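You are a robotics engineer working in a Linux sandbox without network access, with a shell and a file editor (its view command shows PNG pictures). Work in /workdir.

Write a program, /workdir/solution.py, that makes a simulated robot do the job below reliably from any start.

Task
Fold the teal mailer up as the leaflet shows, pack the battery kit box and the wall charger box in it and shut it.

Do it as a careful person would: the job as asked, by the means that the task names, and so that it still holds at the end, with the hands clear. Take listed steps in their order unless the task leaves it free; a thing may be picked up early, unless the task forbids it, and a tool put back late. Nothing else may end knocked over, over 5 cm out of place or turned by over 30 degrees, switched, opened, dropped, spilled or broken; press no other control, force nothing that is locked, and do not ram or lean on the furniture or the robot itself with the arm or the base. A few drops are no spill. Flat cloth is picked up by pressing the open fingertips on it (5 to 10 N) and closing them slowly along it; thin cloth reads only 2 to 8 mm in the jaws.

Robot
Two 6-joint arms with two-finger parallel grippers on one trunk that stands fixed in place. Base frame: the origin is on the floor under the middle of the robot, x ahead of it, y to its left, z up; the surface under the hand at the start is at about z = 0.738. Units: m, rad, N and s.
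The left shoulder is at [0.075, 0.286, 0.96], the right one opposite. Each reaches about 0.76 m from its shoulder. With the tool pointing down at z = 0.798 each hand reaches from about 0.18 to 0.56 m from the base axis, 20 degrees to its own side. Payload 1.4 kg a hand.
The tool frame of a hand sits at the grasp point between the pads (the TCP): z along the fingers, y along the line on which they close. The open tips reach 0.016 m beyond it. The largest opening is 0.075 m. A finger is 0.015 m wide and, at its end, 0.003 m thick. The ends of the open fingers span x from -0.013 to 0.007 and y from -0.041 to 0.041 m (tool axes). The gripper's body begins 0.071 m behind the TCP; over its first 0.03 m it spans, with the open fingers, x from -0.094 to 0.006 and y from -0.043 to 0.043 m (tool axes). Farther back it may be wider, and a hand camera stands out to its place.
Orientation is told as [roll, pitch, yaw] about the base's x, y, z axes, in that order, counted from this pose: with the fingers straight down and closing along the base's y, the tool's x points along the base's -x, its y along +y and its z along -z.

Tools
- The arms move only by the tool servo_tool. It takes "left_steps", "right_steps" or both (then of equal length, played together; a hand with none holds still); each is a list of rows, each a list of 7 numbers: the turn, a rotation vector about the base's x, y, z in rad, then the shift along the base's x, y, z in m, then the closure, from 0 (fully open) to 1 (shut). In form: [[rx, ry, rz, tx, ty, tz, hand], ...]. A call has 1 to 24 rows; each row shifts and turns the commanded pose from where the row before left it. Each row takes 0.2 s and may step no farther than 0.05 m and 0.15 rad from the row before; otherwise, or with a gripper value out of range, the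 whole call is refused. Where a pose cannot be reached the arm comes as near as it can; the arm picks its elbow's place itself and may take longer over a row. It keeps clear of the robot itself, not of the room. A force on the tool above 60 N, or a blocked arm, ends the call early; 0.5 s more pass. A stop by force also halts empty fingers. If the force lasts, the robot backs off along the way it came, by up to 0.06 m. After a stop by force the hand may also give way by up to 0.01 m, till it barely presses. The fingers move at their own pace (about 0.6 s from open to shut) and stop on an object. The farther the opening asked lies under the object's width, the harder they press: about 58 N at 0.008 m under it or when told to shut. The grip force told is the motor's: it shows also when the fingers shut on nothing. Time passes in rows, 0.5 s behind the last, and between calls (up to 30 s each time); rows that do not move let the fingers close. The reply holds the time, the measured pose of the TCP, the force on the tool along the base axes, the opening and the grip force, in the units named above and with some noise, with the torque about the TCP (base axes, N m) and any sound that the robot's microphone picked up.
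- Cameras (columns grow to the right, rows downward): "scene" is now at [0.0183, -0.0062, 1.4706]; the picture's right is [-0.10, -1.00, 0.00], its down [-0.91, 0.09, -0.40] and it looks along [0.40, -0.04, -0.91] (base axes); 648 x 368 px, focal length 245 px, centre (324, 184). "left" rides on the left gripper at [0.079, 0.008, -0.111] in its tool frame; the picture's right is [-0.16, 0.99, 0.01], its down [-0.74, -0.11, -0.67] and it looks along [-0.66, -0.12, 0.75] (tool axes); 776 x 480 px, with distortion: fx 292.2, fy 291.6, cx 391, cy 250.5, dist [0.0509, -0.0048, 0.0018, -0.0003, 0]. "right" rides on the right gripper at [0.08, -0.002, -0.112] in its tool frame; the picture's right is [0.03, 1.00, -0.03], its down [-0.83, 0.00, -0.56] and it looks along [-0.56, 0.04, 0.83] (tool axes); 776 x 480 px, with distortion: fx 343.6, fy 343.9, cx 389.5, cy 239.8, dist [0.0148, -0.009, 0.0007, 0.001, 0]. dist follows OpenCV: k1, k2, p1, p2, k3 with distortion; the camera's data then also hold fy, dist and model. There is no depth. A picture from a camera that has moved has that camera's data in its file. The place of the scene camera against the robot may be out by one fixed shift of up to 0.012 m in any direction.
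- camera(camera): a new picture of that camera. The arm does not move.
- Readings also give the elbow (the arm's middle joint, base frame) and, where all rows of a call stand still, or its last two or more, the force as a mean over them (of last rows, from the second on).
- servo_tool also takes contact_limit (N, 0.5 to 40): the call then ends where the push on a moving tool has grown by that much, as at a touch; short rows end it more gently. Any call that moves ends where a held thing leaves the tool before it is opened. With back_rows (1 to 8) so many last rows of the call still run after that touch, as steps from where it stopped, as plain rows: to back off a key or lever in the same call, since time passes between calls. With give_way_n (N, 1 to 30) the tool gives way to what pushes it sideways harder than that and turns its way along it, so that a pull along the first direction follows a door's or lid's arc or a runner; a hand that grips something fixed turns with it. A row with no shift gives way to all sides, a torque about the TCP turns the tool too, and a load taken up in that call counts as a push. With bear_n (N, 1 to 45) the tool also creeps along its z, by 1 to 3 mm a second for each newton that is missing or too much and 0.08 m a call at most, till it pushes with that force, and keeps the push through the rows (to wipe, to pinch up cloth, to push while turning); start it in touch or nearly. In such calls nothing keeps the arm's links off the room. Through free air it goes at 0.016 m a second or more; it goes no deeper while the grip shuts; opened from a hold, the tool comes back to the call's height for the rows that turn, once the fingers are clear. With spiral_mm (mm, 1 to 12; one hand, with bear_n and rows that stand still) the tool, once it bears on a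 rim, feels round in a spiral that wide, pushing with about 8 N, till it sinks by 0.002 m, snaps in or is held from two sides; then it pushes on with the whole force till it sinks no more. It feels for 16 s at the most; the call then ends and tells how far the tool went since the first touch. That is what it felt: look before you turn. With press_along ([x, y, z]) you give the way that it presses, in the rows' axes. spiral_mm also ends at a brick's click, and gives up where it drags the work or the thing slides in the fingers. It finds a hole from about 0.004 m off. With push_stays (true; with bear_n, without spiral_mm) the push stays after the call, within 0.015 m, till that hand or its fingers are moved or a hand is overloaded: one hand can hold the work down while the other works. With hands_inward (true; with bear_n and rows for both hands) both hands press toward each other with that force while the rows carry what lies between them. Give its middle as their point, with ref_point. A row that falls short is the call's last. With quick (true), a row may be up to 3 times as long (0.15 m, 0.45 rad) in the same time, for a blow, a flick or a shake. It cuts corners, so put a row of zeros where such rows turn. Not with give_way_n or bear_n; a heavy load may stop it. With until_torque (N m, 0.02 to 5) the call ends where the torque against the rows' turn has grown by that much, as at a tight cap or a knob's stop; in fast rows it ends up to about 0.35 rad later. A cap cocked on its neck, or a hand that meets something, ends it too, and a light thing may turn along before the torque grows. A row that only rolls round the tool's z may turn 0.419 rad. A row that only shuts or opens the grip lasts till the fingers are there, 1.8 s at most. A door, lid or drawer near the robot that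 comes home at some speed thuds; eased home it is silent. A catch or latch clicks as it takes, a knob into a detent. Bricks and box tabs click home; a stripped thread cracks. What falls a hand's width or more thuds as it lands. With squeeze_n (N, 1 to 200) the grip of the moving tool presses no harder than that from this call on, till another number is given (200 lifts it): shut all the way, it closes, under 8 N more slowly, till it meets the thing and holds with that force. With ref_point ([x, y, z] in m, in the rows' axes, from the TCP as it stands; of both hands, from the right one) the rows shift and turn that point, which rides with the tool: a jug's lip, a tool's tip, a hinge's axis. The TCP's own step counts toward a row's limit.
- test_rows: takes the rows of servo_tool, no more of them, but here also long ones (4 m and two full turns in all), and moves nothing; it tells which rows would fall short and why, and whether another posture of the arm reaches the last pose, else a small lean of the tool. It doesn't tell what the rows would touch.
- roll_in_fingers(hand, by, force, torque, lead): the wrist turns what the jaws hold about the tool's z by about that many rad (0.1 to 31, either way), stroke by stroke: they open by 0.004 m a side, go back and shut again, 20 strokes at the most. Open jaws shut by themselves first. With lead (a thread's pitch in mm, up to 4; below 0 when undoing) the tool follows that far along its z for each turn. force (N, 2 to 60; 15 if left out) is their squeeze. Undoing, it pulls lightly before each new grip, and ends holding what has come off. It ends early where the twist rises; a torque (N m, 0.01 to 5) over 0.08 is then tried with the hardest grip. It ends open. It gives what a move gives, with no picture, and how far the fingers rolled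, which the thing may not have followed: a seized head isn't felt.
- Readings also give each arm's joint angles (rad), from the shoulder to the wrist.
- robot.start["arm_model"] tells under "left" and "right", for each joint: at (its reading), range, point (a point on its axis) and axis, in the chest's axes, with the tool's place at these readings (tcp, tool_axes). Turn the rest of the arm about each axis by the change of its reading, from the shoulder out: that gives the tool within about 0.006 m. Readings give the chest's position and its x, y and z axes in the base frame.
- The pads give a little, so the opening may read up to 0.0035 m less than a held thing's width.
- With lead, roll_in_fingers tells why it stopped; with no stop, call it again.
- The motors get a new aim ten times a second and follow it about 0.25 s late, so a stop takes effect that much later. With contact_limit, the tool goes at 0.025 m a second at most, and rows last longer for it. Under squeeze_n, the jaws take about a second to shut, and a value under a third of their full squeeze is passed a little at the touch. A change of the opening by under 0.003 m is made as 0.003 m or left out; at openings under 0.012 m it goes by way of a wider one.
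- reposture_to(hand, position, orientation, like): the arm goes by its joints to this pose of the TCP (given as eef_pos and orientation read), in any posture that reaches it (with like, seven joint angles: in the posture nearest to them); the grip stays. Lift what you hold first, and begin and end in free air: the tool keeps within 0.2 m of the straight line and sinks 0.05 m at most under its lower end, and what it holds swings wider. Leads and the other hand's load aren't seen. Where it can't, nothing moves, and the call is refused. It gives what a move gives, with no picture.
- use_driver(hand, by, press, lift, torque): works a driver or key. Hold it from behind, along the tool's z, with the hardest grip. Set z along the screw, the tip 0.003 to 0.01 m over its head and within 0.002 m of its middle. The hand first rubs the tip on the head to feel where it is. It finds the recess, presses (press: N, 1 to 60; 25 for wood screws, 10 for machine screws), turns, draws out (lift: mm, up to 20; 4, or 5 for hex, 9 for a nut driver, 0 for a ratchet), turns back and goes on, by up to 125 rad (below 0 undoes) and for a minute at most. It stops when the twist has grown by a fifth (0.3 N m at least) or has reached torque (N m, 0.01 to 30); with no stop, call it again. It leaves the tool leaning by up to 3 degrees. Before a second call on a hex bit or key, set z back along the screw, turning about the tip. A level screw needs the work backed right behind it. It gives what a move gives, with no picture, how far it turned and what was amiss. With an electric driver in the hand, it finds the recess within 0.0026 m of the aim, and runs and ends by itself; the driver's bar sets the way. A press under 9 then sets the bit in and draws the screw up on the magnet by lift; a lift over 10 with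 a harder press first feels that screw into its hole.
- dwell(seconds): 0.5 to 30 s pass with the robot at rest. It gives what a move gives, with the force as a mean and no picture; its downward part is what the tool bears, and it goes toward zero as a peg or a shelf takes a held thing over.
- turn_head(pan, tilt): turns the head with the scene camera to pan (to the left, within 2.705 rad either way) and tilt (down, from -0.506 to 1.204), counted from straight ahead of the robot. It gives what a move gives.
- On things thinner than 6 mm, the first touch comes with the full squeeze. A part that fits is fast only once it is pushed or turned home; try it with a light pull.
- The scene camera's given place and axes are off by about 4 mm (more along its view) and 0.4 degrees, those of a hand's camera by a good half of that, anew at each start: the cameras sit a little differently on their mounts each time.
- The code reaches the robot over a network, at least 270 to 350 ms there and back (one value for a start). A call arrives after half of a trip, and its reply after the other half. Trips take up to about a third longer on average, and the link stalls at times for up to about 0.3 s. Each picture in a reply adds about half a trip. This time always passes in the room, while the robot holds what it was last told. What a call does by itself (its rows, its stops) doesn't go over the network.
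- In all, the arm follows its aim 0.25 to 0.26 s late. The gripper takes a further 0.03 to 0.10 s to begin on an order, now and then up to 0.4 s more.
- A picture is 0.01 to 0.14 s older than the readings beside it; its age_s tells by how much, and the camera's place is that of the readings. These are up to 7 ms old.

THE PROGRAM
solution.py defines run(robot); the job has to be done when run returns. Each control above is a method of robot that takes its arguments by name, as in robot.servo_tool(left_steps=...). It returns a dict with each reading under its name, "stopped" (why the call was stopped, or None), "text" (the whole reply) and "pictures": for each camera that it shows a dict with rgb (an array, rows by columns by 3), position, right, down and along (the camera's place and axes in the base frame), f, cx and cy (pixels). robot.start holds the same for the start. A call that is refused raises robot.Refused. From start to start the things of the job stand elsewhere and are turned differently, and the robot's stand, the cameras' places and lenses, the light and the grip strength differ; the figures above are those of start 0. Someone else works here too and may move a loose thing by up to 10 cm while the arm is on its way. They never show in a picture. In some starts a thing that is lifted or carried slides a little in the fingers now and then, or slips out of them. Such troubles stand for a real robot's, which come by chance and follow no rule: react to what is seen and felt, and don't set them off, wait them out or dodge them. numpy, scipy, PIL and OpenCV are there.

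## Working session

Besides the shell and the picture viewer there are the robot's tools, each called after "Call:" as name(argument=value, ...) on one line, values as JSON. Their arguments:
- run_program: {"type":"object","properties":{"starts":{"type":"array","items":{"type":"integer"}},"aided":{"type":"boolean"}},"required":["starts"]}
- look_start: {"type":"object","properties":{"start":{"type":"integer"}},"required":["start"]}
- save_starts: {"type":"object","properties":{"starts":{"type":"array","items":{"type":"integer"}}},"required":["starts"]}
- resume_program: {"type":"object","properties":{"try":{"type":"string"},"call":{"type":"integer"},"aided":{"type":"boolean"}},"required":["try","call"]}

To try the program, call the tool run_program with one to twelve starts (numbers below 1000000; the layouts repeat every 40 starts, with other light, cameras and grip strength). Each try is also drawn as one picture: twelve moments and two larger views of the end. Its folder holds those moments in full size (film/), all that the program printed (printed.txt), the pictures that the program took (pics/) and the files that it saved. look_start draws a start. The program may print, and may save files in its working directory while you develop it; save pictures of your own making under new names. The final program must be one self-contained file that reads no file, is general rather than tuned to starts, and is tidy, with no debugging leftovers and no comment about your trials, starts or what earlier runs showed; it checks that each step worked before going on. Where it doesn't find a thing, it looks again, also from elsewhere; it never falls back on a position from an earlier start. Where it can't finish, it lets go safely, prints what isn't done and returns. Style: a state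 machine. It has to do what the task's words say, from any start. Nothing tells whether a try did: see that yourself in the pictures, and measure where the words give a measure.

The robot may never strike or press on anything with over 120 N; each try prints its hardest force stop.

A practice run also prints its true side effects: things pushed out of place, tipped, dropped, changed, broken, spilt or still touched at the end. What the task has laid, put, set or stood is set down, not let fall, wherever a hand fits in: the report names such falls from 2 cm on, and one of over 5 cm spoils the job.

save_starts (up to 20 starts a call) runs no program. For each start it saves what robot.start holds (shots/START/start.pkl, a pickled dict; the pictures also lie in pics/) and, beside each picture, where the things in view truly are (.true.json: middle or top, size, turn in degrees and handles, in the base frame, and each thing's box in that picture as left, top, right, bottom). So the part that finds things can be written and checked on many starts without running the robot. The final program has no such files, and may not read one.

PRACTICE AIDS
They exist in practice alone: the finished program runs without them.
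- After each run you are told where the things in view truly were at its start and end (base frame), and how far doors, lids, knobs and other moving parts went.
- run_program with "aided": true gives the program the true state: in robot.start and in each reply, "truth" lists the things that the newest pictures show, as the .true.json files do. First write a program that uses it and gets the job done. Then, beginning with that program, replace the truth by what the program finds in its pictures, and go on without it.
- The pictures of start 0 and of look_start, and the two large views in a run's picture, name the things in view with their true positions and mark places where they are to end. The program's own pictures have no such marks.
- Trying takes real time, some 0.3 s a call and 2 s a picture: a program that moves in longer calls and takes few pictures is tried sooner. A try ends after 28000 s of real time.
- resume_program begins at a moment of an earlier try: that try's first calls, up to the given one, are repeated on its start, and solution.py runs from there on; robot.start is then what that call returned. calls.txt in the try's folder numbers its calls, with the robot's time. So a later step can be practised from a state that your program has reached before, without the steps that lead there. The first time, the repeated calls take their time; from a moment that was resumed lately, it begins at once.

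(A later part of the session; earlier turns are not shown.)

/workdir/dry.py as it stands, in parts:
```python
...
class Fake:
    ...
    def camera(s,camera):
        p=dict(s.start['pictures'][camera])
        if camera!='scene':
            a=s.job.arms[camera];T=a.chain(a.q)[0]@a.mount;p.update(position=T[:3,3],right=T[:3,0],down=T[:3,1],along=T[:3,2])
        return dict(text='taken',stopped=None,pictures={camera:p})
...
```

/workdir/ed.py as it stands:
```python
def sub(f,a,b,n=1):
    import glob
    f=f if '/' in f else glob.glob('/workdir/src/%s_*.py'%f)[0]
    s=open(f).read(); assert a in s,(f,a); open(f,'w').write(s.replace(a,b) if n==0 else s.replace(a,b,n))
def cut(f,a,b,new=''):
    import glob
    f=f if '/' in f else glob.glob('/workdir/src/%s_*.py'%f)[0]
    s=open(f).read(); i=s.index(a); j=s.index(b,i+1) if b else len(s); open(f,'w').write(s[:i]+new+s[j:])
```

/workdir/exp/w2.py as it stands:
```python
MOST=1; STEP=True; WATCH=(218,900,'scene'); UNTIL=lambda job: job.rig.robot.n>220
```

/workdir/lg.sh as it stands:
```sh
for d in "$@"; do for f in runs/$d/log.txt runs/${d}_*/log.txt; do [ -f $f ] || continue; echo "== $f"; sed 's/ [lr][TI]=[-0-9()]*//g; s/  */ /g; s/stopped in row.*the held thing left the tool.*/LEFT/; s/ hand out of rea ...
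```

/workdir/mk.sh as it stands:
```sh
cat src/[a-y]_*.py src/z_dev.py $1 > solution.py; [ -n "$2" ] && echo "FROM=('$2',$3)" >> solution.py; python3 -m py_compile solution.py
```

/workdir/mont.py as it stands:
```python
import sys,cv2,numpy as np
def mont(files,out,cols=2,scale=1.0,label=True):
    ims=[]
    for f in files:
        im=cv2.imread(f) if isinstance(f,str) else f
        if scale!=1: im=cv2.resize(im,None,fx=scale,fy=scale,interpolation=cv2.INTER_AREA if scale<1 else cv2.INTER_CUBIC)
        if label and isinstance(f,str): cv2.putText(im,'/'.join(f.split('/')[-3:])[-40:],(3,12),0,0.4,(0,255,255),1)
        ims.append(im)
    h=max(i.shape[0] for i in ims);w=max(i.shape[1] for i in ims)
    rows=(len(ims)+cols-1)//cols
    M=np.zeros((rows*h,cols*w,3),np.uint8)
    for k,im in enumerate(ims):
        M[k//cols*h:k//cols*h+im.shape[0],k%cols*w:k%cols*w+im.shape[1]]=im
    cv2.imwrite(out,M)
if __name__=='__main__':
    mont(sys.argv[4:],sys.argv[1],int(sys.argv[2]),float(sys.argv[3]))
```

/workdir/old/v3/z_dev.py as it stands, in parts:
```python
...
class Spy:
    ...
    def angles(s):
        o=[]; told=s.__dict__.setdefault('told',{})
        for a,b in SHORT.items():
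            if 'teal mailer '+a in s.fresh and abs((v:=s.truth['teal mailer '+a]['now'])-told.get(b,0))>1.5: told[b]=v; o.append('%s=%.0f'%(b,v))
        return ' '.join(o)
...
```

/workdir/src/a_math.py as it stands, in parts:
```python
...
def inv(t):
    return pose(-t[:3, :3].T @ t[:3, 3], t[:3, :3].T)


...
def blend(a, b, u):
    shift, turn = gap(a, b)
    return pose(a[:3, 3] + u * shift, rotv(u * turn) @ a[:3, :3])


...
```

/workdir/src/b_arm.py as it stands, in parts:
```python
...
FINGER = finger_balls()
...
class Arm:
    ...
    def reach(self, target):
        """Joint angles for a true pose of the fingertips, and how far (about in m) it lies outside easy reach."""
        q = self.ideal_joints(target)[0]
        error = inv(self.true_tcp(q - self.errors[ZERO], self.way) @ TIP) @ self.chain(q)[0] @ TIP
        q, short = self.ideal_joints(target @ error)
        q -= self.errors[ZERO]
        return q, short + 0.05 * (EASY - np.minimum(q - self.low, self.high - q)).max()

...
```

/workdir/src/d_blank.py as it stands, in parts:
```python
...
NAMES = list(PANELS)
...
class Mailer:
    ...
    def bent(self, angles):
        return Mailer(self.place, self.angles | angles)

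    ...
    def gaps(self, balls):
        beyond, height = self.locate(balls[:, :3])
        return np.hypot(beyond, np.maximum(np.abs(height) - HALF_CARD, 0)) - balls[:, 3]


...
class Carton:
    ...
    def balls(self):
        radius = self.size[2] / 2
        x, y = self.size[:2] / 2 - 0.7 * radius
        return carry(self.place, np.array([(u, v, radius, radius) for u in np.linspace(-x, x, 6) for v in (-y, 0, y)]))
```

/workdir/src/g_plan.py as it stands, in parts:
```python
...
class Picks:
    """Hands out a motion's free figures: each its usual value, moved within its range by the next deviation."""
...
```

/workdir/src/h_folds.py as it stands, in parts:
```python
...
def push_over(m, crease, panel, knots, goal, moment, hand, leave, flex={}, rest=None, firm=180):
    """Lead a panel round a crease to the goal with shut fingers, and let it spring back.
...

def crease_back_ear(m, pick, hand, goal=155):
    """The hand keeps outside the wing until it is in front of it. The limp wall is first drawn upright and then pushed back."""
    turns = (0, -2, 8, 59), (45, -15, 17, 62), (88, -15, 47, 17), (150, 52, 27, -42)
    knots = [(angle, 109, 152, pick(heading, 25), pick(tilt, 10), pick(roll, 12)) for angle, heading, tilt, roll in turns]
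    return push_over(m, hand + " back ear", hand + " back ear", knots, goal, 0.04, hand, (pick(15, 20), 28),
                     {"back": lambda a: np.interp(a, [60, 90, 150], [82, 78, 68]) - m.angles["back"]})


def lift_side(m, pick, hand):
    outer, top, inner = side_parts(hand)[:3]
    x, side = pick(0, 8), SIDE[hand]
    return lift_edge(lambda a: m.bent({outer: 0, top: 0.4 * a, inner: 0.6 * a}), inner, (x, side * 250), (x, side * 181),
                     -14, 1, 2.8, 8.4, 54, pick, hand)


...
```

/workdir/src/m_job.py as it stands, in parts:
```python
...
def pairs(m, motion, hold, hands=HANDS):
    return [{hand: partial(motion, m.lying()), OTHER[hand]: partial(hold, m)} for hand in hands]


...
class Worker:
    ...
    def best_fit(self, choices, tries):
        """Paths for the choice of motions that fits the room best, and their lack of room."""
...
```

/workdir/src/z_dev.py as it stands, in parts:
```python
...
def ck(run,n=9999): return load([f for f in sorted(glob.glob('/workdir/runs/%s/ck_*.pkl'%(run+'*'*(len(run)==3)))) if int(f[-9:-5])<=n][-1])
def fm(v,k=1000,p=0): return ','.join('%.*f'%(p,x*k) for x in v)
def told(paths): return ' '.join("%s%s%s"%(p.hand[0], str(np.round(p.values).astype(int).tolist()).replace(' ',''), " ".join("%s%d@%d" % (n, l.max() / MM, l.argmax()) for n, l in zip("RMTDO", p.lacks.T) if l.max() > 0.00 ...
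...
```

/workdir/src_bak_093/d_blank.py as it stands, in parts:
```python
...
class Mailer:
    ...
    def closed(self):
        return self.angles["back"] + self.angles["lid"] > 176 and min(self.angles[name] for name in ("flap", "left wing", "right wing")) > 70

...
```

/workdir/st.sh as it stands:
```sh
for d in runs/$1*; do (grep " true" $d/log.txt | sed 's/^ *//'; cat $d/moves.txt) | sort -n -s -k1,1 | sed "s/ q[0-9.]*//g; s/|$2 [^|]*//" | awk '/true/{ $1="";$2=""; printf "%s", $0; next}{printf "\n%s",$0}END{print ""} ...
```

Call:
resume_program(try="144_start32", call=218, aided=true)

```text
start 32: the program ran to its end; ended at 575 s after 52 calls; force stops 0; side effects: none; picture: runs/145_start32/film.png
truly, at the start (base frame, m): teal mailer middle [0.435, 0.161, 0.741], turned -100.0 degrees; battery kit box middle [0.587, -0.114, 0.748], turned -18.0 degrees; teal mailer inside top [0.439, 0.161, 0.742], turned -100.0 degrees; wall charger box middle [0.451, -0.16, 0.752], turned 73.0 degrees; lens ring middle [0.375, -0.461, 0.755], turned -102.0 degrees; loudspeaker middle [0.423, -0.475, 0.756], turned -102.0 degrees; lens ring middle [0.385, -0.415, 0.755], turned -102.0 degrees; sim reader middle [0.434, -0.424, 0.756], turned -102.0 degrees; teal mailer front wall middle [0.336, 0.179, 0.741], turned to 0.0 degrees (shut 90.0, open 0.0); charging coil middle [0.485, -0.504, 0.754], turned -102.0 degrees; camera module middle [0.397, -0.358, 0.757], turned -102.0 degrees; parts carrier middle [0.45, -0.405, 0.747], turned -102.0 degrees; vibration motor middle [0.445, -0.371, 0.756], turned -102.0 degrees; phone battery pack middle [0.5, -0.432, 0.757], turned -102.0 degrees; teal mailer left front ear middle [0.36, 0.311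, 0.741], turned to -0.0 degrees (shut 90.0, open 0.0); camera module middle [0.407, -0.313, 0.757], turned -102.0 degrees
truly, at the end (base frame, m): teal mailer middle [0.421, 0.14, 0.741], turned -88.0 degrees; battery kit box middle [0.284, -0.438, 0.748], turned -91.0 degrees; teal mailer inside top [0.425, 0.14, 0.742], turned -88.0 degrees; wall charger box middle [0.303, -0.316, 0.752], turned -59.0 degrees; teal mailer left lid wing middle [0.539, 0.267, 0.864], turned to 0.5 degrees (shut 90.0, open 0.0); teal mailer right lid wing middle [0.547, 0.021, 0.864], turned to 3.7 degrees (shut 90.0, open 0.0); teal mailer tuck flap middle [0.583, 0.146, 0.95], turned to 0.0 degrees (shut 90.0, open 0.0); teal mailer left back ear middle [0.47, 0.249, 0.784], turned to 86.2 degrees (shut 90.0, open 0.0); teal mailer lid middle [0.543, 0.144, 0.863], turned to 0.6 degrees (shut 90.0, open 0.0); teal mailer right front ear middle [0.353, 0.002, 0.774], turned to -5.8 degrees (shut 90.0, open 0.0); teal mailer left front ear middle [0.343, 0.272, 0.774], turned to -5.8 degrees (shut 90.0, open 0.0); teal mailer right back ear middle [0.51, 0.008, 0.769], turned to -8.3 degrees (shut 90.0, open 0.0); teal mailer left outer wall middle [0.415, 0.283, 0.741], turned to 0.0 degrees (shut 90.0, open 0.0); teal mailer left wall top middle [0.414, 0.32, 0.741], turned to 1.2 degrees (shut 90.0, open 0.0); teal mailer right outer wall middle [0.426, -0.003, 0.741], turned to 0.0 degrees (shut 90.0, open 0.0); teal mailer right wall top middle [0.427, -0.041, 0.741], turned to -0.3 degrees (shut 90.0, open 0.0)
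truly, parts that move: teal mailer front wall turns from 90 (shut) to 0 (open) degrees: 0 at the start, 0 to 145.2 on the way, 84.6 at the end; teal mailer left front ear turns from 90 (shut) to 0 (open) degrees: -0 at the start, -19.3 to -0 on the way, -5.8 at the end; teal mailer left inner wall turns from 90 (shut) to 0 (open) degrees: 0 at the start, 0 to 1.7 on the way, 1.2 at the end; teal mailer left outer wall turns from 90 (shut) to 0 (open) degrees: 0 at the start, -6.4 to 1.9 on the way, 0 at the end; teal mailer left wall top turns from 90 (shut) to 0 (open) degrees: 0 at the start, -0.4 to 2 on the way, 1.2 at the end; teal mailer back wall turns from 90 (shut) to 0 (open) degrees: -0 at the start, -0 to 146.1 on the way, 64.9 at the end; teal mailer left back ear turns from 90 (shut) to 0 (open) degrees: 0 at the start, -22.7 to 152.7 on the way, 86.2 at the end; teal mailer right front ear turns from 90 (shut) to 0 (open) degrees: -0 at the start, -19.3 to -0 on the way, -5.8 at the end
```

```bash
cd /workdir && sh st.sh 145 r; ls runs/145*/pics | head -50
```

```text
227 |l 94,148,42 e-1.8,-1.4,1.9 F3,2,-1 p0,0,0 w0.0   @487,142,741/2
229 |l 88,147,42 e0.5,-0.5,1.4 F4,2,-1 p0,0,0 w0.0   @487,142,741/2
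231 |l 69,152,44 e-1.6,-1.2,1.5 F4,2,-1 p-0,-0,0 w0.0   @487,142,741/2 lBE=9
233 |l 49,148,47 e-4.7,-0.8,2.7 F3,2,-2 p-1,-0,0 w0.0   lBE=20
235 |l 43,145,51 e2.2,4.7,4.5 F3,4,-1 p-1,-1,0 w0.0   lBE=26 lO=-4
237 |l 32,125,51 e-0.2,-2.3,2.3 F3,1,-2 p-0,-1,0 w0.0   @487,142,741/2 B=92 lBE=66
239 |l 29,108,52 e-0.5,-3.9,0.5 F3,1,-1 p-0,-1,0 w0.0   @487,142,741/2 B=90 lBE=89
241 |l 38,97,58 e5.9,1.3,4.8 F-3,2,1 p0,-1,-0 w0.0   @487,142,741/2 lBE=108
243 |l 40,80,55 e0.0,-2.5,1.2 F-4,3,1 p0,-1,-0 w0.0   @487,142,741/2 B=68 lBE=127
245 |l 50,69,50 e-3.4,0.5,-1.4 F0,1,3 p1,-0,-0 w0.0   @487,142,741/2 B=66 lBE=145
247 |l 57,66,49 e-2.7,1.2,-0.1 F-1,-1,2 p1,-0,-0 w0.0   @487,142,741/2 B=65 lBE=151
249 |l 61,64,53 e1.3,-0.9,3.8 F-1,1,2 p2,-1,-1 w0.0   @487,142,741/2 B=64 lBE=153
251 |l 31,84,48 e2.1,1.5,1.3 F0,0,-2 p0,0,0 w0.0   @487,142,741/2 B=65 lBE=120
253 |l 23,102,47 e-1.5,3.1,-0.2 F3,-1,-1 p0,0,0 w0.0   @487,142,741/2 B=65 lBE=98
255 |l 26,124,46 e-0.9,2.9,-1.3 F1,-1,2 p0,0,0 w0.0   @487,142,741/2 B=65 lBE=86
257 |l 29,131,48 e1.2,1.6,1.0 F-2,-1,2 p0,0,0 w0.0   @487,142,741/2 B=65 lBE=86
259 |l 8,135,71 e5.5,0.3,5.6 F3,-1,-1 p0,0,0 w0.0   @487,142,741/2 B=65 lBE=86
258_scene.json
258_scene.png
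261_scene.json
261_scene.png
263_scene.json
263_scene.png
265_scene.json
265_scene.png
268_scene.json
268_scene.png
270_scene.json
270_scene.png
272_scene.json
272_scene.png
274_scene.json
274_scene.png
276_scene.json
276_scene.png
278_scene.json
278_scene.png
280_scene.json
280_scene.png
282_scene.json
282_scene.png
284_scene.json
284_scene.png
286_scene.json
286_scene.png
288_scene.json
288_scene.png
290_scene.json
290_scene.png
292_scene.json
292_scene.png
294_scene.json
294_scene.png
296_scene.json
296_scene.png
298_scene.json
298_scene.png
300_scene.json
300_scene.png
302_scene.json
302_scene.png
304_scene.json
304_scene.png
308_left.json
308_left.png
309_right.json
309_right.png
```

```bash
cd /workdir && awk '$1>=216 && $1<=252' runs/144_start32/moves.txt | sed 's/ q[0-9.]*//g'; sed -n '218,236p' runs/144_start32/calls.txt | cut -c1-200; echo; awk '$1>=315 && $1<=335' runs/144_start38/moves.txt | sed 's/ q[0-9.]*//g'; sh lg.sh 144_start38
```

```text
222 |r -8,-202,-3 e-7.7,-1.6,-6.5 F-3,-0,31 p0,0,-28 w74.2
225 |l 71,84,68 e11.8,20.0,19.0 F2,6,6 p1,-0,-0 w0.0 |r -7,-203,-3 e-7.3,-3.0,-6.6 F-3,0,29 p-0,0,-28 w74.2
226 |l 74,77,68 e14.9,12.3,18.8 F0,5,6 p2,-1,-1 w0.0 |r -7,-203,-3 e-7.3,-2.9,-6.6 F-1,1,29 p-0,0,-28 w74.2
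227 |l 3,136,67 e0.2,1.4,1.0 F2,-1,-1 p0,0,0 w0.0 |r -7,-203,-3 e-6.9,-3.6,-6.6 F-1,1,29 p0,0,-28 w74.2
228 |r -1,-198,38 e-0.6,1.9,-0.6 F-0,0,-2 p0,0,0 w74.4
238 |r -6,-201,-3 e-6.2,-0.8,-5.5 F-3,1,29 p0,0,-28 w74.9
241 |l 54,66,46 e-5.3,1.9,-2.3 F0,-0,2 p1,-0,-0 w0.0 |r -6,-201,-3 e-5.9,-1.2,-5.6 F-2,0,30 p-0,0,-28 w74.9
242 |l 59,64,51 e-0.2,-0.6,2.2 F-2,2,2 p2,-1,-1 w0.0 |r -6,-201,-3 e-5.9,-1.2,-5.6 F-2,-1,31 p-0,0,-28 w74.9
243 |l 2,135,67 e-0.3,0.6,1.1 F2,-1,-2 p0,0,0 w0.0 |r -6,-201,-3 e-6.3,-0.6,-5.6 F-0,0,31 p0,0,-28 w74.9
244 |r 1,-197,36 e1.2,2.5,-1.3 F0,-0,-1 p0,0,0 w75.0
218 509.5 s camera
219 512.9 s servo_tool
220 516.0 s servo_tool
221 516.2 s camera
222 519.8 s servo_tool
223 524.4 s servo_tool
224 528.9 s servo_tool
225 533.1 s servo_tool
226 534.2 s servo_tool
227 539.4 s servo_tool
228 542.7 s servo_tool
229 547.7 s servo_tool
230 549.3 s servo_tool
231 553.3 s servo_tool
232 553.6 s camera
233 554.1 s camera
234 554.5 s camera
235 559.2 s servo_tool
236 562.0 s servo_tool

321 |r -7,-204,3 e-7.0,-4.3,-1.3 F-3,-1,30 p0,0,-28 w74.9
324 |l 72,84,64 e12.7,19.6,15.7 F0,5,4 p1,-0,-0 w0.0 |r -7,-205,3 e-6.8,-4.6,-1.5 F-1,-2,33 p-0,0,-28 w74.9
325 |l 72,81,63 e12.9,16.3,14.6 F1,5,4 p2,-1,-1 w0.0 |r -7,-205,3 e-6.8,-4.6,-1.5 F-3,-2,34 p-0,0,-28 w74.9
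326 |l 6,135,68 e4.6,-1.1,4.7 F2,-1,-1 p0,0,0 w0.0 |r -7,-205,3 e-6.7,-5.0,-1.3 F-1,-2,32 p0,0,-28 w74.9
327 |r -0,-199,38 e0.1,0.8,-1.3 F0,-0,-2 p0,0,0 w74.9
== runs/144_start38/log.txt

 box b 328,-210 -28 
 box w 554,-184 136 
93 PLAN drag l[-35,-12] r[30,5] > 0.93 @382,-5/-21.7
148 PLAN lift_front l[58,110,9] r[107,63,85,-3,6] > 0.94 tilt7.6 B=8
166 PLAN drag l[44,2] r[30,5] > 0.90 @379,24/-0.5
182 PLAN drag l[30,5] r[30,5] > 0.96 @368,-16/5.5
199 PLAN raise_front r[61,72,23,-13,-28] l[106,73,90,-1,7] > 0.90 @385,-20/4.4 F=38 B=25
219 PLAN drag r[45,15,62] > 0.88 @399,52/3.1 F=43
233 PLAN raise_back r[205,135,19,37,62,182,125,14,5,61] l[5,0,60,25,-21] > 0.95 B=43
245 PLAN drag r[45,15,62] > 0.92 @434,67/-0.6
259 PLAN crease_back r[186,125,9,25,67,35,28,71,134,82,6,-4,23]M3@2 l[0,200,86,35] 17s > 0.91 B=81 lid=9
277 PLAN crease_back r[185,122,14,16,67,15,12,71,134,82,-12,-2,31] l[0,200,91,35] > 0.91 lBE=-2(-9) rBE=-3(-9)
296 PLAN crease_front l[-35,90,20,-23,-20] r[0,200,85,35] > 0.83 F=84 lFE=-5(-8) lBE=-3(-9) rFE=-6
317 PLAN crease_back_ear l[-2,8,59,-15,17,62,-15,47,17,52,27,-42,15] r[0,200,85,35] > 0.86 lBE=1 lW=-79 rW=-3
334 PLAN crease_back_ear l[-2,8,59,-15,17,62,-15,47,17,52,27,-42,15] r[0,200,85,35] > 0.87 B=66 lBE=79
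349 PLAN twist_front_ear l[0,15] r[0,200,85,35] > 0.88 lFE=84
367 PLAN crease_back_ear r[-2,8,59,-15,17,62,-15,47,17,52,27,-42,15] l[0,200,85,35] > 0.89 rBE=84
383 PLAN twist_front_ear r[0,15] l[0,200,85,35] > 0.88 rFE=84
401 PLAN lift_side l[0,11] r[-12,35,45,26,12] > 0.87
418 PLAN lift_side r[0,11] l[-12,35,45,26,12] > 0.88
435 PLAN stand_back r[174,136,-9,-3,52] l[-12,33,15,32,4] 15s > 0.85 B=87
447 PLAN fold_side l[9,14,34,57] r[-14,35,38,29,8]
 [458] LEFT > 0.84 lO=49
478 PLAN fold_side l[16,18,34,55]M3@7 r[-13,35,41,28,10] > 0.84 @450,61/-7.0 lO=50
506 PLAN drag l[45,15,84] > 0.83 @428,67/-0.9
520 PLAN fold_side l[6,18,35,55]M3@7 r[-13,35,44,27,12]
 [531] heard: click, click
 [531] stopped in row 3 (left hand): the force on the tool passed its limit at 74 N (the readings are from after the 
!! sides: stopped in row 3 (left hand): the force on the tool passed its limit at 74 N (the readings are from after the stop) > 0.89 @447,56/-7.3 F=88 B=88 lBE=79(90) lO=90 > 0.82 lFE=84(90) lBE=79(90)
546 PLAN drag l[-30,42,25] > 0.77 @423,69/-0.5
561 PLAN lean_lid r[240,60,89,30,-36] l[-30,42,25] > 0.77 lid=-2
574 PLAN fold_side r[9,20,34,48]M3@4 l[-14,34,41,24,5] B5@23
!! sides: the finger has slipped off the card > 0.83 rO=46 > 0.78
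602 PLAN fold_side r[10,22,34,52] l[-16,41,95,24,-6] B3@14
 [619] heard: click, click > 0.72 rO=91
 box b 426,110 -0 was 426,104 0
687 PLAN twist_wing l[3,222,57,14] r[-30,42,25] > 0.69 lW=-80
704 PLAN twist_wing l[3,222,57,15] r[-30,42,25] > 0.68 lW=-80
721 PLAN twist_wing l[3,222,59,16] r[-30,42,25] > 0.69 lW=-80
738 PLAN twist_wing l[3,222,60,17] r[-30,42,25] > 0.69 lW=-80
755 PLAN twist_wing l[3,222,60,17] r[-30,42,25] > 0.69 lW=-80
772 PLAN twist_wing l[3,222,60,17] r[-30,42,25] > 0.69 lW=-80
Not done: left twist wing did not work, so the mailer is not folded, packed and shut.
END done 793 real 2427 cpu 221
```

```bash
cd /workdir && cat > exp/peek_sol.py <<'E'
def run(robot):
    T={}
    for c in ('scene','left','right'):
        r=robot.camera(camera=c)
        for t in r.get('truth') or []:
            if 'now' in t: T[t['name'][12:]]=round(t['now'])
    print({k:v for k,v in T.items() if abs(v)>3})
E
cp exp/peek_sol.py solution.py
```

```text
(no output)
```

Call:
resume_program(try="144_start32", call=224, aided=true)

```text
start 32: the program ran to its end; ended at 530 s after 3 calls; force stops 0; side effects: post box right inner is still touched; post box left dust is still touched; post box left back ear is still touched; picture: runs/146_start32/film.png
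truly, at the start (base frame, m): teal mailer middle [0.435, 0.161, 0.741], turned -100.0 degrees; battery kit box middle [0.587, -0.114, 0.748], turned -18.0 degrees; teal mailer inside top [0.439, 0.161, 0.742], turned -100.0 degrees; wall charger box middle [0.451, -0.16, 0.752], turned 73.0 degrees; lens ring middle [0.375, -0.461, 0.755], turned -102.0 degrees; loudspeaker middle [0.423, -0.475, 0.756], turned -102.0 degrees; lens ring middle [0.385, -0.415, 0.755], turned -102.0 degrees; sim reader middle [0.434, -0.424, 0.756], turned -102.0 degrees; teal mailer front wall middle [0.336, 0.179, 0.741], turned to 0.0 degrees (shut 90.0, open 0.0); charging coil middle [0.485, -0.504, 0.754], turned -102.0 degrees; camera module middle [0.397, -0.358, 0.757], turned -102.0 degrees; parts carrier middle [0.45, -0.405, 0.747], turned -102.0 degrees; vibration motor middle [0.445, -0.371, 0.756], turned -102.0 degrees; phone battery pack middle [0.5, -0.432, 0.757], turned -102.0 degrees; teal mailer left front ear middle [0.36, 0.311, 0.741], turned to -0.0 degrees (shut 90.0, open 0.0); camera module middle [0.407, -0.313, 0.757], turned -102.0 degrees
truly, at the end (base frame, m): teal mailer middle [0.42, 0.139, 0.755], turned -88.0 degrees; battery kit box middle [0.284, -0.438, 0.748], turned -91.0 degrees; teal mailer inside top [0.424, 0.139, 0.757], turned -88.0 degrees; wall charger box middle [0.303, -0.316, 0.752], turned -59.0 degrees; teal mailer right inner wall middle [0.429, -0.078, 0.741], turned to 0.5 degrees (shut 90.0, open 0.0); teal mailer left back ear middle [0.464, 0.27, 0.799], turned to 17.9 degrees (shut 90.0, open 0.0); teal mailer right wall top middle [0.427, -0.041, 0.741], turned to 0.9 degrees (shut 90.0, open 0.0); teal mailer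 right outer wall middle [0.426, -0.003, 0.742], turned to 5.3 degrees (shut 90.0, open 0.0); teal mailer left outer wall middle [0.415, 0.281, 0.769], turned to -4.1 degrees (shut 90.0, open 0.0); teal mailer left lid wing middle [0.449, 0.247, 0.899], turned to -10.4 degrees (shut 90.0, open 0.0); teal mailer left wall top middle [0.414, 0.319, 0.771], turned to 0.8 degrees (shut 90.0, open 0.0); teal mailer right back ear middle [0.487, 0.004, 0.772], turned to -8.3 degrees (shut 90.0, open 0.0); teal mailer right front ear middle [0.354, -0.001, 0.772], turned to -6.0 degrees (shut 90.0, open 0.0); teal mailer left inner wall middle [0.412, 0.356, 0.774], turned to 0.9 degrees (shut 90.0, open 0.0); teal mailer left front ear middle [0.344, 0.266, 0.803], turned to -5.9 degrees (shut 90.0, open 0.0); teal mailer right lid wing middle [0.452, 0.003, 0.869], turned to 3.7 degrees (shut 90.0, open 0.0)
truly, parts that move: teal mailer front wall turns from 90 (shut) to 0 (open) degrees: 0 at the start, 0 to 84.6 on the way, 84.6 at the end; teal mailer left front ear turns from 90 (shut) to 0 (open) degrees: -0 at the start, -5.9 to -0 on the way, -5.9 at the end; teal mailer left lid wing turns from 90 (shut) to 0 (open) degrees: 0.5 at the start, -10.4 to 0.5 on the way, -10.4 at the end; teal mailer right lid wing turns from 90 (shut) to 0 (open) degrees: 3.8 at the start, 3.7 to 3.8 on the way, 3.7 at the end; teal mailer tuck flap turns from 90 (shut) to 0 (open) degrees: 0 at the start, 0 to 0 on the way, 0 at the end; teal mailer lid turns from 90 (shut) to 0 (open) degrees: 1.4 at the start, 1.4 to 1.4 on the way, 1.4 at the end; teal mailer left back ear turns from 90 (shut) to 0 (open) degrees: -8.3 at the start, -8.3 to 19.6 on the way, 17.9 at the end; teal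 mailer right front ear turns from 90 (shut) to 0 (open) degrees: -5.9 at the start, -6 to -5.9 on the way, -6 at the end
{'left back ear': 18, 'right outer wall': 5, 'left outer wall': -4, 'left lid wing': -10, 'right back ear': -8, 'right front ear': -6, 'left front ear': -6, 'right lid wing': 4, 'back wall': 107}
```

```bash
cd /workdir && cat runs/146*/printed.txt; python3 mont.py tmp/m.png 2 1 $(ls runs/146*/pics/*.png | tail -3)
```

```text
{'left back ear': 18, 'right outer wall': 5, 'left outer wall': -4, 'left lid wing': -10, 'right back ear': -8, 'right front ear': -6, 'left front ear': -6, 'right lid wing': 4, 'back wall': 107}
```

View /workdir/tmp/m.png

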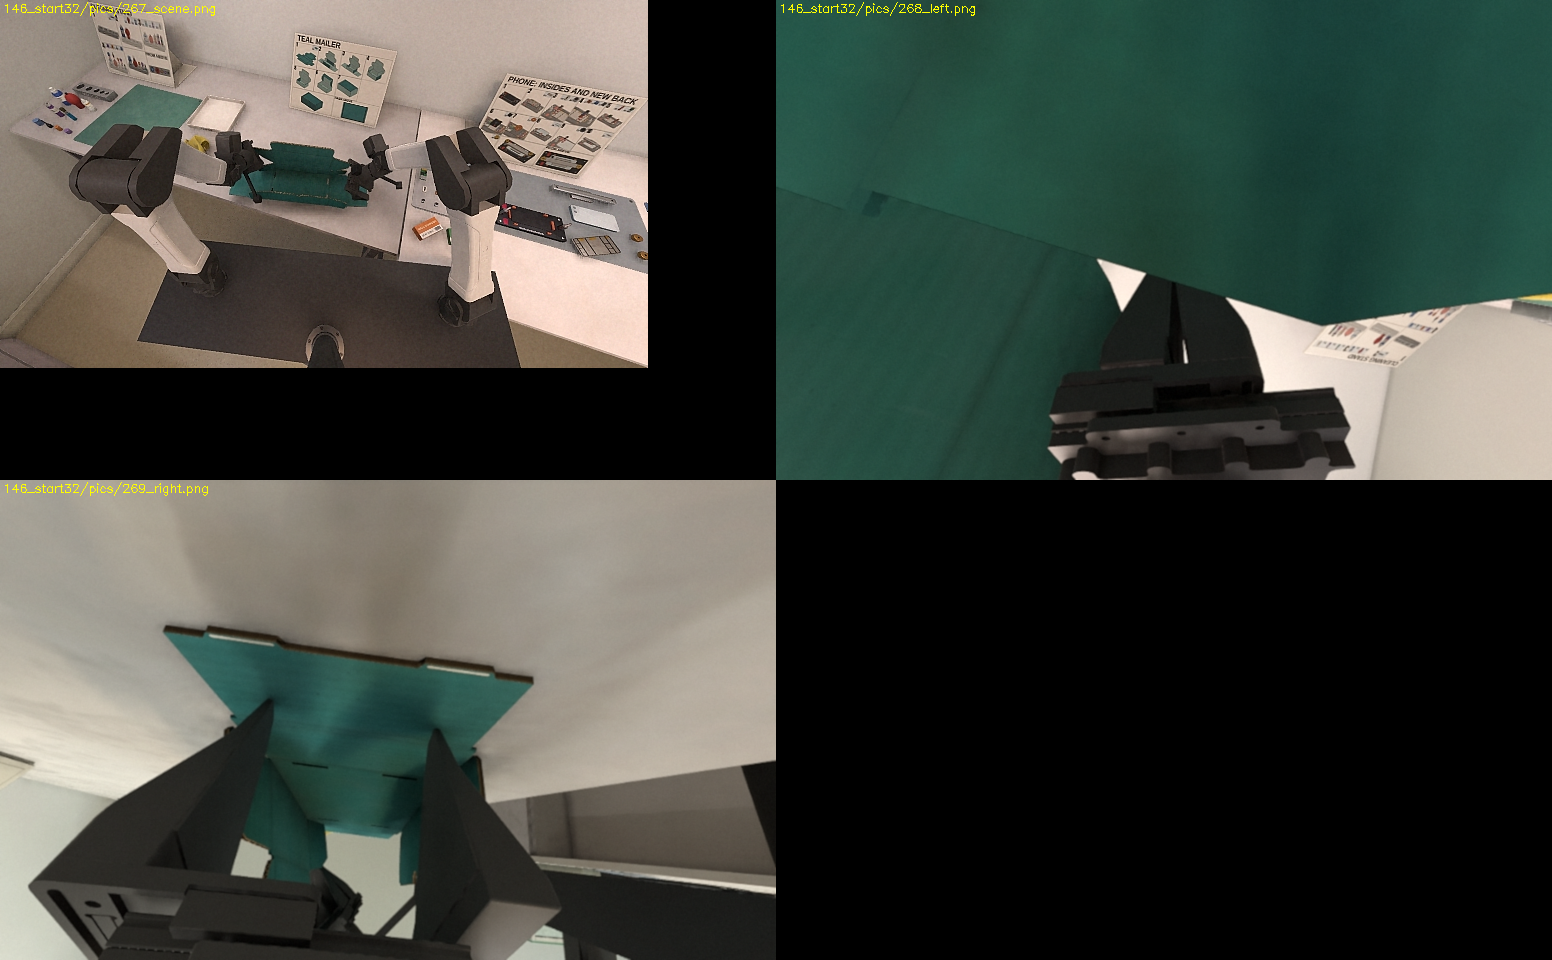

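```bash
cd /workdir && cat src/g_plan.py; cat lib.py; grep -n "FINGER\|^BODY\|^HAND\|def fingers" -A3 src/b_arm.py | head -50
```

```text
# ---------------------------------------------------------------- keeping clear

FROM_TIP = np.hypot(*fingers(0)[:, [0, 2]].T)
COARSE = np.r_[0:len(FROM_TIP):3, -60:0]


class Picks:
    """Hands out a motion's free figures: each its usual value, moved within its range by the next deviation."""

    def __init__(self, deviations=()):
        self.deviations = deviations
        self.values = []

    def __call__(self, usual, spread):
        k = len(self.values)
        self.values.append(usual + spread * np.tanh(self.deviations[k] if k < len(self.deviations) else 0))
        return self.values[-1]


@dataclass
class Path:
    hand: str
    stops: list
    joints: list
    bodies: list
    lacks: np.ndarray
    values: list


class Planner:
    """Fits motions to the arms' reach and to the room that there is, and finds the ways between them."""

    def __init__(self, arms):
        self.arms = arms
        self.table = 0.74
        self.things = {}
        self.random = np.random.default_rng(0)

    def bodies(self, hand, q=None, opening=None, push=(0, 0, 0), at=(0, 0, 0)):
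        """An arm where it truly is, and where the robot's own check for collisions has it."""
        arm = self.arms[hand]
        if q is None:
            q, opening, push = arm.goal_q, arm.opening, arm.push
        return arm.balls(q, opening), arm.balls(q, opening, push, at)

    @staticmethod
    def lack_between(one, other):
        between = min(ball_gap(a[COARSE], b[COARSE]) for a, b in zip(one, other))
        return np.interp(between, [-0.1, 0.02, 0.036, 0.136], [0.244, 0.004, 0, -0.2])

    def lacks(self, bodies, mailer, touch=(), clasp=()):
        """How much room is lacking towards the mailer, the table, the robot's deck and the other things."""
        balls = bodies[0]
        depth = np.r_[FROM_TIP, np.full(len(balls) - len(FROM_TIP), 0.1)]
        free = 0.004 + 0.08 * np.minimum(depth, 0.1)
        near = np.minimum(free, 0.3 * (depth - 0.04))
        wanted = np.array([near - (name in clasp) if name in touch else free for name in NAMES + ["table"]])
        lack = wanted - np.vstack([mailer.gaps(balls), balls[:, 2] - balls[:, 3] - self.table])
        return np.array([lack[:-1].max(), lack[-1].max(), 2 * max(0.012 - deck_gap(balls), 0.024 - deck_gap(bodies[1])),
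                         max((-thing.gap(balls + np.outer(free, [0, 0, 0, 1]))
                              for name, thing in self.things.items() if name not in touch), default=-1)])

    def trace(self, hand, motion, deviations=(), old=None, only=None):
        """The path for these deviations; with an old path, only some of its stops are worked out anew."""
        arm, picks = self.arms[hand], Picks(deviations)
        stops = motion(picks, hand)
        found = list(zip(old.joints, old.bodies, old.lacks)) if old else [None] * len(stops)
        for k in only if old else range(len(stops)):
            stop = stops[k]
            q, beyond = arm.reach(stop.pose)
            bodies = self.bodies(hand, q, stop.opening, stop.force, stop.at)
            strain = 0.15 * (np.abs(arm.lead(q, stop.force, stop.at)).max() - 0.23)
            found[k] = q, bodies, np.r_[max(beyond, strain), self.lacks(bodies, stop.mailer, stop.touch, stop.clasp)]
        joints, bodies, lacks = zip(*found)
        return Path(hand, stops, joints, bodies, np.array(lacks), picks.values)

    def lacks_of(self, paths, only=None):
        """All lacks of the paths, the last being those of the still hand at each stop of the moving one."""
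        work, holder = paths[0], paths[-1]
        still = holder.bodies[-1] if paths[1:] else self.bodies(OTHER[work.hand])
        paired = paths[1:] and len(work.stops) == len(holder.stops)
        between = np.full(len(work.stops), -1.0)
        for k in range(sum(stop.held for stop in work.stops)) if only is None else only:
            stop = work.stops[k]
            between[k] = self.lack_between(work.bodies[k], holder.bodies[k] if paired else still) + 0.0005 * np.hypot(*stop.force[:2])
            if paths[1:] and not paired:
                between[k] = max(between[k], self.lacks(still, stop.mailer, holder.stops[-1].touch)[0])
        return np.concatenate([path.lacks.ravel() for path in paths] + [between])

    def fit(self, motions, scatter=0.0, rounds=8):
        """Paths for a motion of one hand or of each; the first moves while the second stays at its end.

        Gives the paths, the largest lack of room or reach in m, and a cost."""
        def traced(x):
            paths = [self.trace(*motion, x[owner == k]) for k, motion in enumerate(motions.items())]
            return paths, self.lacks_of(paths)

        def misfit(x, lacks):
            return np.r_[np.maximum(lacks, 0) / 0.0015, x]

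        counts = []
        for hand, motion in motions.items():
            motion(picks := Picks(), hand)
            counts.append(len(picks.values))
        owner = np.repeat(range(len(counts)), counts)
        x = self.random.normal(0, scatter, len(owner))
        paths, lacks = traced(x)
        for _ in range(rounds):
            if lacks.max() < 0.001:
                break
            now, slopes = misfit(x, lacks), []
            pairs = np.flatnonzero(lacks[-len(paths[0].stops):] > -0.001)
            for k, step in zip(owner, 0.05 * np.eye(len(x))):
                path, near = paths[k], list(paths)
                only = {*np.flatnonzero(path.lacks.max(1) > -0.001), *np.minimum(pairs, len(path.stops) - 1), len(path.stops) - 1}
                near[k] = self.trace(path.hand, motions[path.hand], (x + step)[owner == k], path, only)
                slopes.append((misfit(x + step, self.lacks_of(near, pairs)) - now) / 0.05)
            slopes = np.array(slopes)
            for damping in (0.3, 3, 20, 150):
                step = np.clip(np.linalg.solve(slopes @ slopes.T + damping * np.eye(len(x)), -slopes @ now), -0.7, 0.7)
                tried = traced(x + step)
                if np.linalg.norm(misfit(x + step, tried[1])) < 0.99 * np.linalg.norm(now):
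                    x, (paths, lacks) = x + step, tried
                    break
            else:
                break
        return paths, lacks.max(), np.linalg.norm(misfit(x, lacks))

    def route(self, hand, goal, opening, mailer):
        """Joint angles to pass through on the way to the goal, or None."""
        arm, other = self.arms[hand], self.bodies(OTHER[hand])

        def bodies(q):
            balls, aimed = self.bodies(hand, q, opening)
            if arm.cargo:
                balls = np.vstack([carry(arm.true_tcp(q, arm.way) @ TIP, arm.cargo.balls()), balls])
            return balls, aimed

        def lack(bodies):
            around = self.things.get("surroundings")
            return max(self.lacks(bodies, mailer).max(), self.lack_between(bodies, other), -around.gap(bodies[0], 0.07) if around else -1)

        def span(a, b):
            return np.linalg.norm((a - b) * [0.45, 0.45, 0.4, 0.25, 0.2, 0.1])

        def clear(a, b):
            steps, centres = np.linspace(a, b, 2 + int(span(a, b) / 0.012)), {}
            for k in sorted(range(len(steps)), key=lambda k: -k % 4):
                there = bodies(steps[k])
                if lack(there) > max(-0.012, *(slack - 0.15 * span(steps[k], end) for end, slack in ends)):
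                    return False
                centres[k] = there[0][sure, :3]
            return not any(mailer.pierced(centres[k - 1], centres[k]) for k in range(1, len(steps)))

        nodes = [arm.goal_q, goal]
        ends = [(q, max(lack(bodies(q)), 0) + 0.003) for q in nodes]
        sure = np.all([mailer.gaps(bodies(q)[0]).min(0) > 0 for q in nodes], 0)
        if self.lack_between(self.bodies(hand, goal, opening), other) > 0.018:
            return None
        for q in nodes[:2]:
            tips = arm.true_tcp(q, arm.way) @ TIP
            for up, back, out in ((0.05, 0, 0), (0, 0.05, 0), (0.1, 0.02, 0), (0.02, 0.1, 0), (0.06, 0.03, 0.1),
                                  (0.17, 0.03, 0), (0.12, 0.03, 0.2)):
                nodes.append(arm.solve(pose([0, SIDE[hand] * out, up]) @ tips @ pose([0, 0, -back]), q, margin=0.15)[0])
        nodes.append(arm.rest)
        nodes += [np.clip(nodes[k % len(nodes)] + self.random.normal(0, 0.25, 6), arm.low + 0.15, arm.high - 0.15)
                  for k in range(34)]
        queue, reached = [(0, 0, [0])], set()
        while queue:
            _, length, way = heapq.heappop(queue)
            if way[-1] in reached or (way[1:] and not clear(nodes[way[-2]], nodes[way[-1]])):
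                continue
            if way[-1] == 1:
                return [nodes[k] for k in way[1:]]
            reached.add(way[-1])
            for k in set(range(len(nodes))) - reached:
                further = length + span(nodes[way[-1]], nodes[k]) + 0.01
                heapq.heappush(queue, (further + 1.3 * span(nodes[k], goal), further, way + [k]))
        return None
import glob
for _f in sorted(glob.glob('/workdir/src/[a-z]_*.py')): exec(compile(open(_f).read(),_f,'exec'))
from mont import mont
import json
def pic_of(f):
    p=json.load(open(f.replace('.png','.json'))); p['rgb']=cv2.imread(f)[...,::-1].copy(); return p
import sys
class Fix:
    def __init__(s,v): s.v=list(v); s.values=[]
    def __call__(s,a,b): return s.v.pop(0)
33:FINGER = finger_balls()
34-PALM = np.array([(x, y, -97, 11) for x in np.linspace(-83, -5, 5) for y in np.linspace(-37, 37, 5)]
35-                + [(-44, 0, z, 30) for z in range(-125, -190, -15)] + [(-80, 0, -114, 17)]) * MM
36-DECK = np.array([[-0.2, -0.45, 0.795], [0.15, 0.45, 0.855]])
--
42:def fingers(opening):
43:    finger = FINGER + [0, opening / 2 * MM, 0, 0]
44-    return np.vstack([finger, finger * [1, -1, 1, 1]])
45-
46-
```

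```bash
cd /workdir && sed -n 1,60p src/b_arm.py | grep -v '^$' | head -48; grep -n "def gaps" -A14 src/d_blank.py; grep -n "def balls" -A16 src/b_arm.py; cat > tmp/a.py <<'E'
from lib import *
job=ck('144_start32',218); m=job.mailer; print({k:round(v) for k,v in m.angles.items() if abs(v)>1})
st=crease_back_ear(m,Picks(),'left'); arm=job.arms['left']; B=inv(m.place)
for a,b in zip(st[1:11],st[2:12]):
  for u in (0,.5):
    P=blend(a.pose,b.pose,u); q=arm.reach(P)[0]; balls=arm.balls(q,0)
    out=[]
    for Bk in (82,90,95,100,105):
        g=m.bent({'back':Bk}).gaps(balls)[NAMES.index('left wing')]; out.append('%d(%d)'%(g.min()*1000,g.argmin()))
    print(round(a.mailer.angles['left back ear']*(1-u)+u*b.mailer.angles['left back ear']),fm((B@P)[:3,3]),*out)
print(len(FINGER))
E
python3 - < tmp/a.py
```

```text
# ---------------------------------------------------------------- arms
JOINTS = [0, 1, 3, 4, 5, 6]
TOOL_DOWN = np.diag([-1.0, 1.0, -1.0])
TIP = pose([0, 0, 0.016])
WIDE = 75.0
EASY = np.array([0.16, 0.16, 0.43, 0.16, 0.3, 0.16])
STIFFNESS = np.array([80.0, 80, 80, 10, 10, 10])
# An arm's errors: joint zeros, base pose, sag under load, link lengths, play, camera mount.
ZERO, BASE, SAG, LENGTH, PLAY, MOUNT = (slice(0, 6), slice(6, 12), slice(12, 18), slice(18, 21),
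                                        slice(21, 27), slice(27, 33))
ERROR_MEAN = np.r_[np.zeros(12), 0, 0.001, 0.0005, 0.007, 0.007, 0.005, np.zeros(3), np.full(6, -0.0015),
                   np.zeros(6)]
ERROR_SPREAD = np.r_[0.02, 0.02, 0.02, 0.05, 0.04, 0.04, np.full(3, 0.012), np.full(3, 0.015),
                     1e-6, 0.001, 0.002, 0.005, 0.005, 0.005, np.full(3, 0.005), np.full(6, 0.0012),
                     0.002, 0.002, 0.003, np.full(3, 0.004)]
def finger_balls():
    """Balls (x, y, z, radius) that fill one shut finger, in the fingertip's frame."""
    balls = []
    for depth in (1, 4, 7, 11, 16, 22, 29, 37, 46, 56, 67, 78):
        thick = np.interp(depth, [0, 20, 50, 70], [2, 7.5, 21, 29])
        back = np.interp(depth, [0, 51, 62, 70], [-7, -50, -68, -92])
        radius = min(thick / 2, 6)
        for x in np.linspace(6 - radius, back + radius, 3 + depth // 12):
            balls += [(x, y, -depth, radius) for y in {radius, thick - radius}]
    return np.array(balls) * MM
FINGER = finger_balls()
PALM = np.array([(x, y, -97, 11) for x in np.linspace(-83, -5, 5) for y in np.linspace(-37, 37, 5)]
                + [(-44, 0, z, 30) for z in range(-125, -190, -15)] + [(-80, 0, -114, 17)]) * MM
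DECK = np.array([[-0.2, -0.45, 0.795], [0.15, 0.45, 0.855]])
SHOULDER = {hand: np.array([0.06, 0.3 * side]) for hand, side in SIDE.items()}
POSTS = np.array([(*spot, z, 0.06) for spot in SHOULDER.values() for z in (0.87, 0.92, 0.97)]
                 + [(0, 0, z, 0.05) for z in np.arange(0.9, 1.5, 0.05)])
def fingers(opening):
    finger = FINGER + [0, opening / 2 * MM, 0, 0]
    return np.vstack([finger, finger * [1, -1, 1, 1]])
def carry(t, balls):
    return np.c_[apply(t, balls[:, :3]), balls[:, 3]]
def ball_gap(a, b):
    return (cdist(a[:, :3], b[:, :3]) - a[:, 3:] - b[:, 3]).min()
def block_gap(balls, low, high):
    outside = np.maximum(low - balls[:, :3], balls[:, :3] - high)
    return (np.linalg.norm(np.maximum(outside, 0), axis=1) + np.minimum(outside.max(1), 0) - balls[:, 3]).min()
def deck_gap(balls):
136:    def gaps(self, balls):
137-        beyond, height = self.locate(balls[:, :3])
138-        return np.hypot(beyond, np.maximum(np.abs(height) - HALF_CARD, 0)) - balls[:, 3]
139-
140-
141-CARTONS = {"battery kit box": (0.104, 0.052, 0.018), "wall charger box": (0.082, 0.046, 0.026)}
142-
143-
144-@dataclass
145-class Carton:
146-    """A box to be packed: the pose of the middle of its underside, with x along its length, and its size."""
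147-    name: str
148-    place: np.ndarray
149-    size: np.ndarray
150-
163:    def balls(self, q, opening, push=None, at=(0, 0, 0)):
164-        """Balls that fill the arm; with a push, where the robot takes its aim for that to lie."""
165-        tcp, p, axes = self.chain(q + (self.errors[ZERO] if push is None else self.lead(q, push, at)))
166-        wrist = unit(p[4] - p[5] + 0.0353 * tcp[:3, 2])
167-        links = [(*(p[4] + u * wrist), 0.032) for u in (0.012, 0.036)]
168-        links += [(*(p[3] + u * axes[3]), 0.034) for u in (-0.012, 0.012)] + [(*(p[3] + p[4]) / 2, 0.03)]
169-        along = unit(p[3] - p[2])
170-        elbow = p[2] + 0.022 * along + 0.042 * cross(along, axes[2])
171-        links = np.vstack([links, np.linspace([*elbow, 0.075], [*p[3], 0.025], 9)[:-1],
172-                           np.linspace([*p[1], 0.045], [*p[2], 0.045], 6)])
173-        true = self.true_tcp(q, self.way) if push is None else tcp
174-        return np.vstack([carry(true @ TIP, self.hand_balls(opening)), carry(true @ inv(tcp), links)])
175-
176-    def solve(self, target, q, forward=None, margin=0.05):
177-        """Joint angles near q that bring the fingertips to the target, and by how much they miss it."""
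178-        forward = forward or (lambda q: self.true_tcp(q, self.way) @ TIP)
179-        last = np.inf
{'front': 85, 'back': 84, 'lid': 2, 'left front ear': -5, 'left back ear': -6, 'left wing': 1, 'right front ear': -6, 'right back ear': -7, 'right wing': 4, 'right outer': -1}
-6 96,150,40 42(146) 47(146) 51(146) 56(134) 61(134)
-6 92,150,40 42(134) 46(146) 49(146) 54(134) 59(134)
-6 88,151,41 42(134) 45(146) 48(146) 52(134) 56(134)
4 79,152,41 43(122) 43(134) 45(146) 47(146) 50(134)
13 71,153,42 46(124) 44(134) 43(134) 44(134) 46(134)
23 62,151,44 45(105) 43(122) 41(134) 40(134) 40(134)
32 54,149,45 45(105) 43(119) 41(122) 38(134) 35(134)
42 47,144,46 44(121) 40(140) 36(138) 33(136) 29(146)
52 40,140,47 44(144) 37(142) 33(140) 29(138) 24(162)
61 36,134,48 36(158) 24(158) 19(158) 15(168) 9(166)
71 32,128,49 32(174) 16(174) 9(172) 0(158) -4(156)
80 31,121,50 36(174) 15(174) 2(193) -4(174) -8(199)
90 29,113,51 42(108) 23(174) 9(174) -5(193) -7(194)
99 31,104,52 37(174) 16(174) 2(193) -5(77) -6(62)
109 32,96,53 27(77) 5(96) -6(77) -8(197) -9(202)
118 36,89,54 26(77) 5(198) -10(198) -10(203) -9(208)
128 40,83,54 33(2) 21(203) 11(203) 1(208) -2(208)
137 46,76,52 32(1) 26(0) 22(0) 15(213) 6(213)
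147 53,69,51 30(0) 26(0) 24(0) 22(0) 11(218)
151 56,67,50 29(0) 26(0) 25(0) 22(218) 12(218)
97
```

```bash
cd /workdir && python3 - <<'E'
from ed import *
cut('h','def crease_back_ear','def lift_side','''def crease_back_ear(m, pick, hand, goal=155):
    """The hand keeps outside the wing until it is in front of it. The limp wall is first drawn upright and then pushed back.

    The push begins low on the ear, or else the wall comes so far that the ear's corner jams on the side wall."""
    turns = (0, 86, -2, 8, 62), (45, 88, -15, 17, 62), (70, 98, -15, 38, 45), (92, 109, -15, 47, 17), (150, 109, 52, 27, -42)
    knots = [(angle, x, 152, pick(heading, 25), pick(tilt, 10), pick(roll, 12)) for angle, x, heading, tilt, roll in turns]
    return push_over(m, hand + " back ear", hand + " back ear", knots, goal, 0.04, hand, (pick(15, 20), 28),
                     {"back": lambda a: np.interp(a, [60, 90, 150], [88, 82, 68]) - m.angles["back"]})


''')
E
python3 - < tmp/a.py; cat > tmp/b.py <<'E'
from lib import *
for r,n,h in (('144_start32',218,'left'),('144_start32',268,'right'),('144_start38',317,'left'),('144_start38',367,'right')):
    job=ck(r,n); p,l=job.best_fit(pairs(job.mailer,crease_back_ear,hold_side,[h]),1); print(told(p),round(l*1000,1))
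E
python3 - < tmp/b.py
```

```text
{'front': 85, 'back': 84, 'lid': 2, 'left front ear': -5, 'left back ear': -6, 'left wing': 1, 'right front ear': -6, 'right back ear': -7, 'right wing': 4, 'right outer': -1}
-6 93,150,17 56(214) 59(214) 63(214) 67(214) 70(146)
-6 89,150,17 57(214) 58(214) 61(214) 65(214) 68(146)
-6 85,151,18 57(214) 58(214) 60(214) 63(214) 66(146)
4 76,152,19 59(209) 57(214) 57(214) 58(214) 61(214)
13 66,153,20 61(138) 58(214) 56(214) 55(214) 56(214)
23 57,151,21 61(140) 58(209) 55(214) 52(214) 50(214)
32 48,149,22 62(130) 59(138) 56(209) 51(214) 46(214)
42 42,144,24 60(132) 56(140) 51(209) 46(209) 42(214)
52 35,140,25 59(144) 53(144) 50(154) 45(209) 38(209)
61 31,134,30 51(174) 43(158) 38(158) 33(168) 27(204)
71 27,128,35 49(174) 36(174) 29(174) 21(172) 14(170)
80 26,120,41 45(174) 26(174) 14(174) 1(174) -5(194)
90 26,113,48 47(112) 28(174) 15(174) 1(193) -7(194)
99 28,104,50 40(174) 19(174) 5(193) -6(95) -10(196)
109 30,95,52 31(77) 9(96) -4(96) -11(197) -11(203)
118 34,89,52 26(77) 7(77) -7(198) -7(203) -6(208)
128 38,83,53 33(2) 19(198) 9(203) 1(208) -5(208)
137 46,76,52 32(1) 26(0) 23(0) 15(213) 5(213)
147 53,69,51 30(0) 26(0) 24(0) 22(0) 11(218)
151 56,67,50 29(0) 26(0) 25(0) 22(218) 12(218)
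97
l[-2,8,62,-15,17,62,-7,35,44,-9,47,17,52,27,-42,19] r[0,200,85,35] 0.2
r[0,8,60,-15,17,62,-15,38,45,-15,47,17,52,27,-42,15] l[0,200,85,35] 0.5
l[-2,8,62,-15,17,62,-11,36,44,-12,46,16,52,27,-42,16] r[0,200,85,35] 0.0
r[0,8,60,-15,17,62,-15,38,45,-15,47,17,52,27,-42,15] l[0,200,85,35] 0.4
```

```bash
cd /workdir && echo "MOST=1; STEP=True; WATCH=(222,250,'left'); UNTIL=lambda job: job.rig.robot.n>220" > exp/w2.py; sh mk.sh exp/w2.py 144_start32 218
```

```text
(no output)
```

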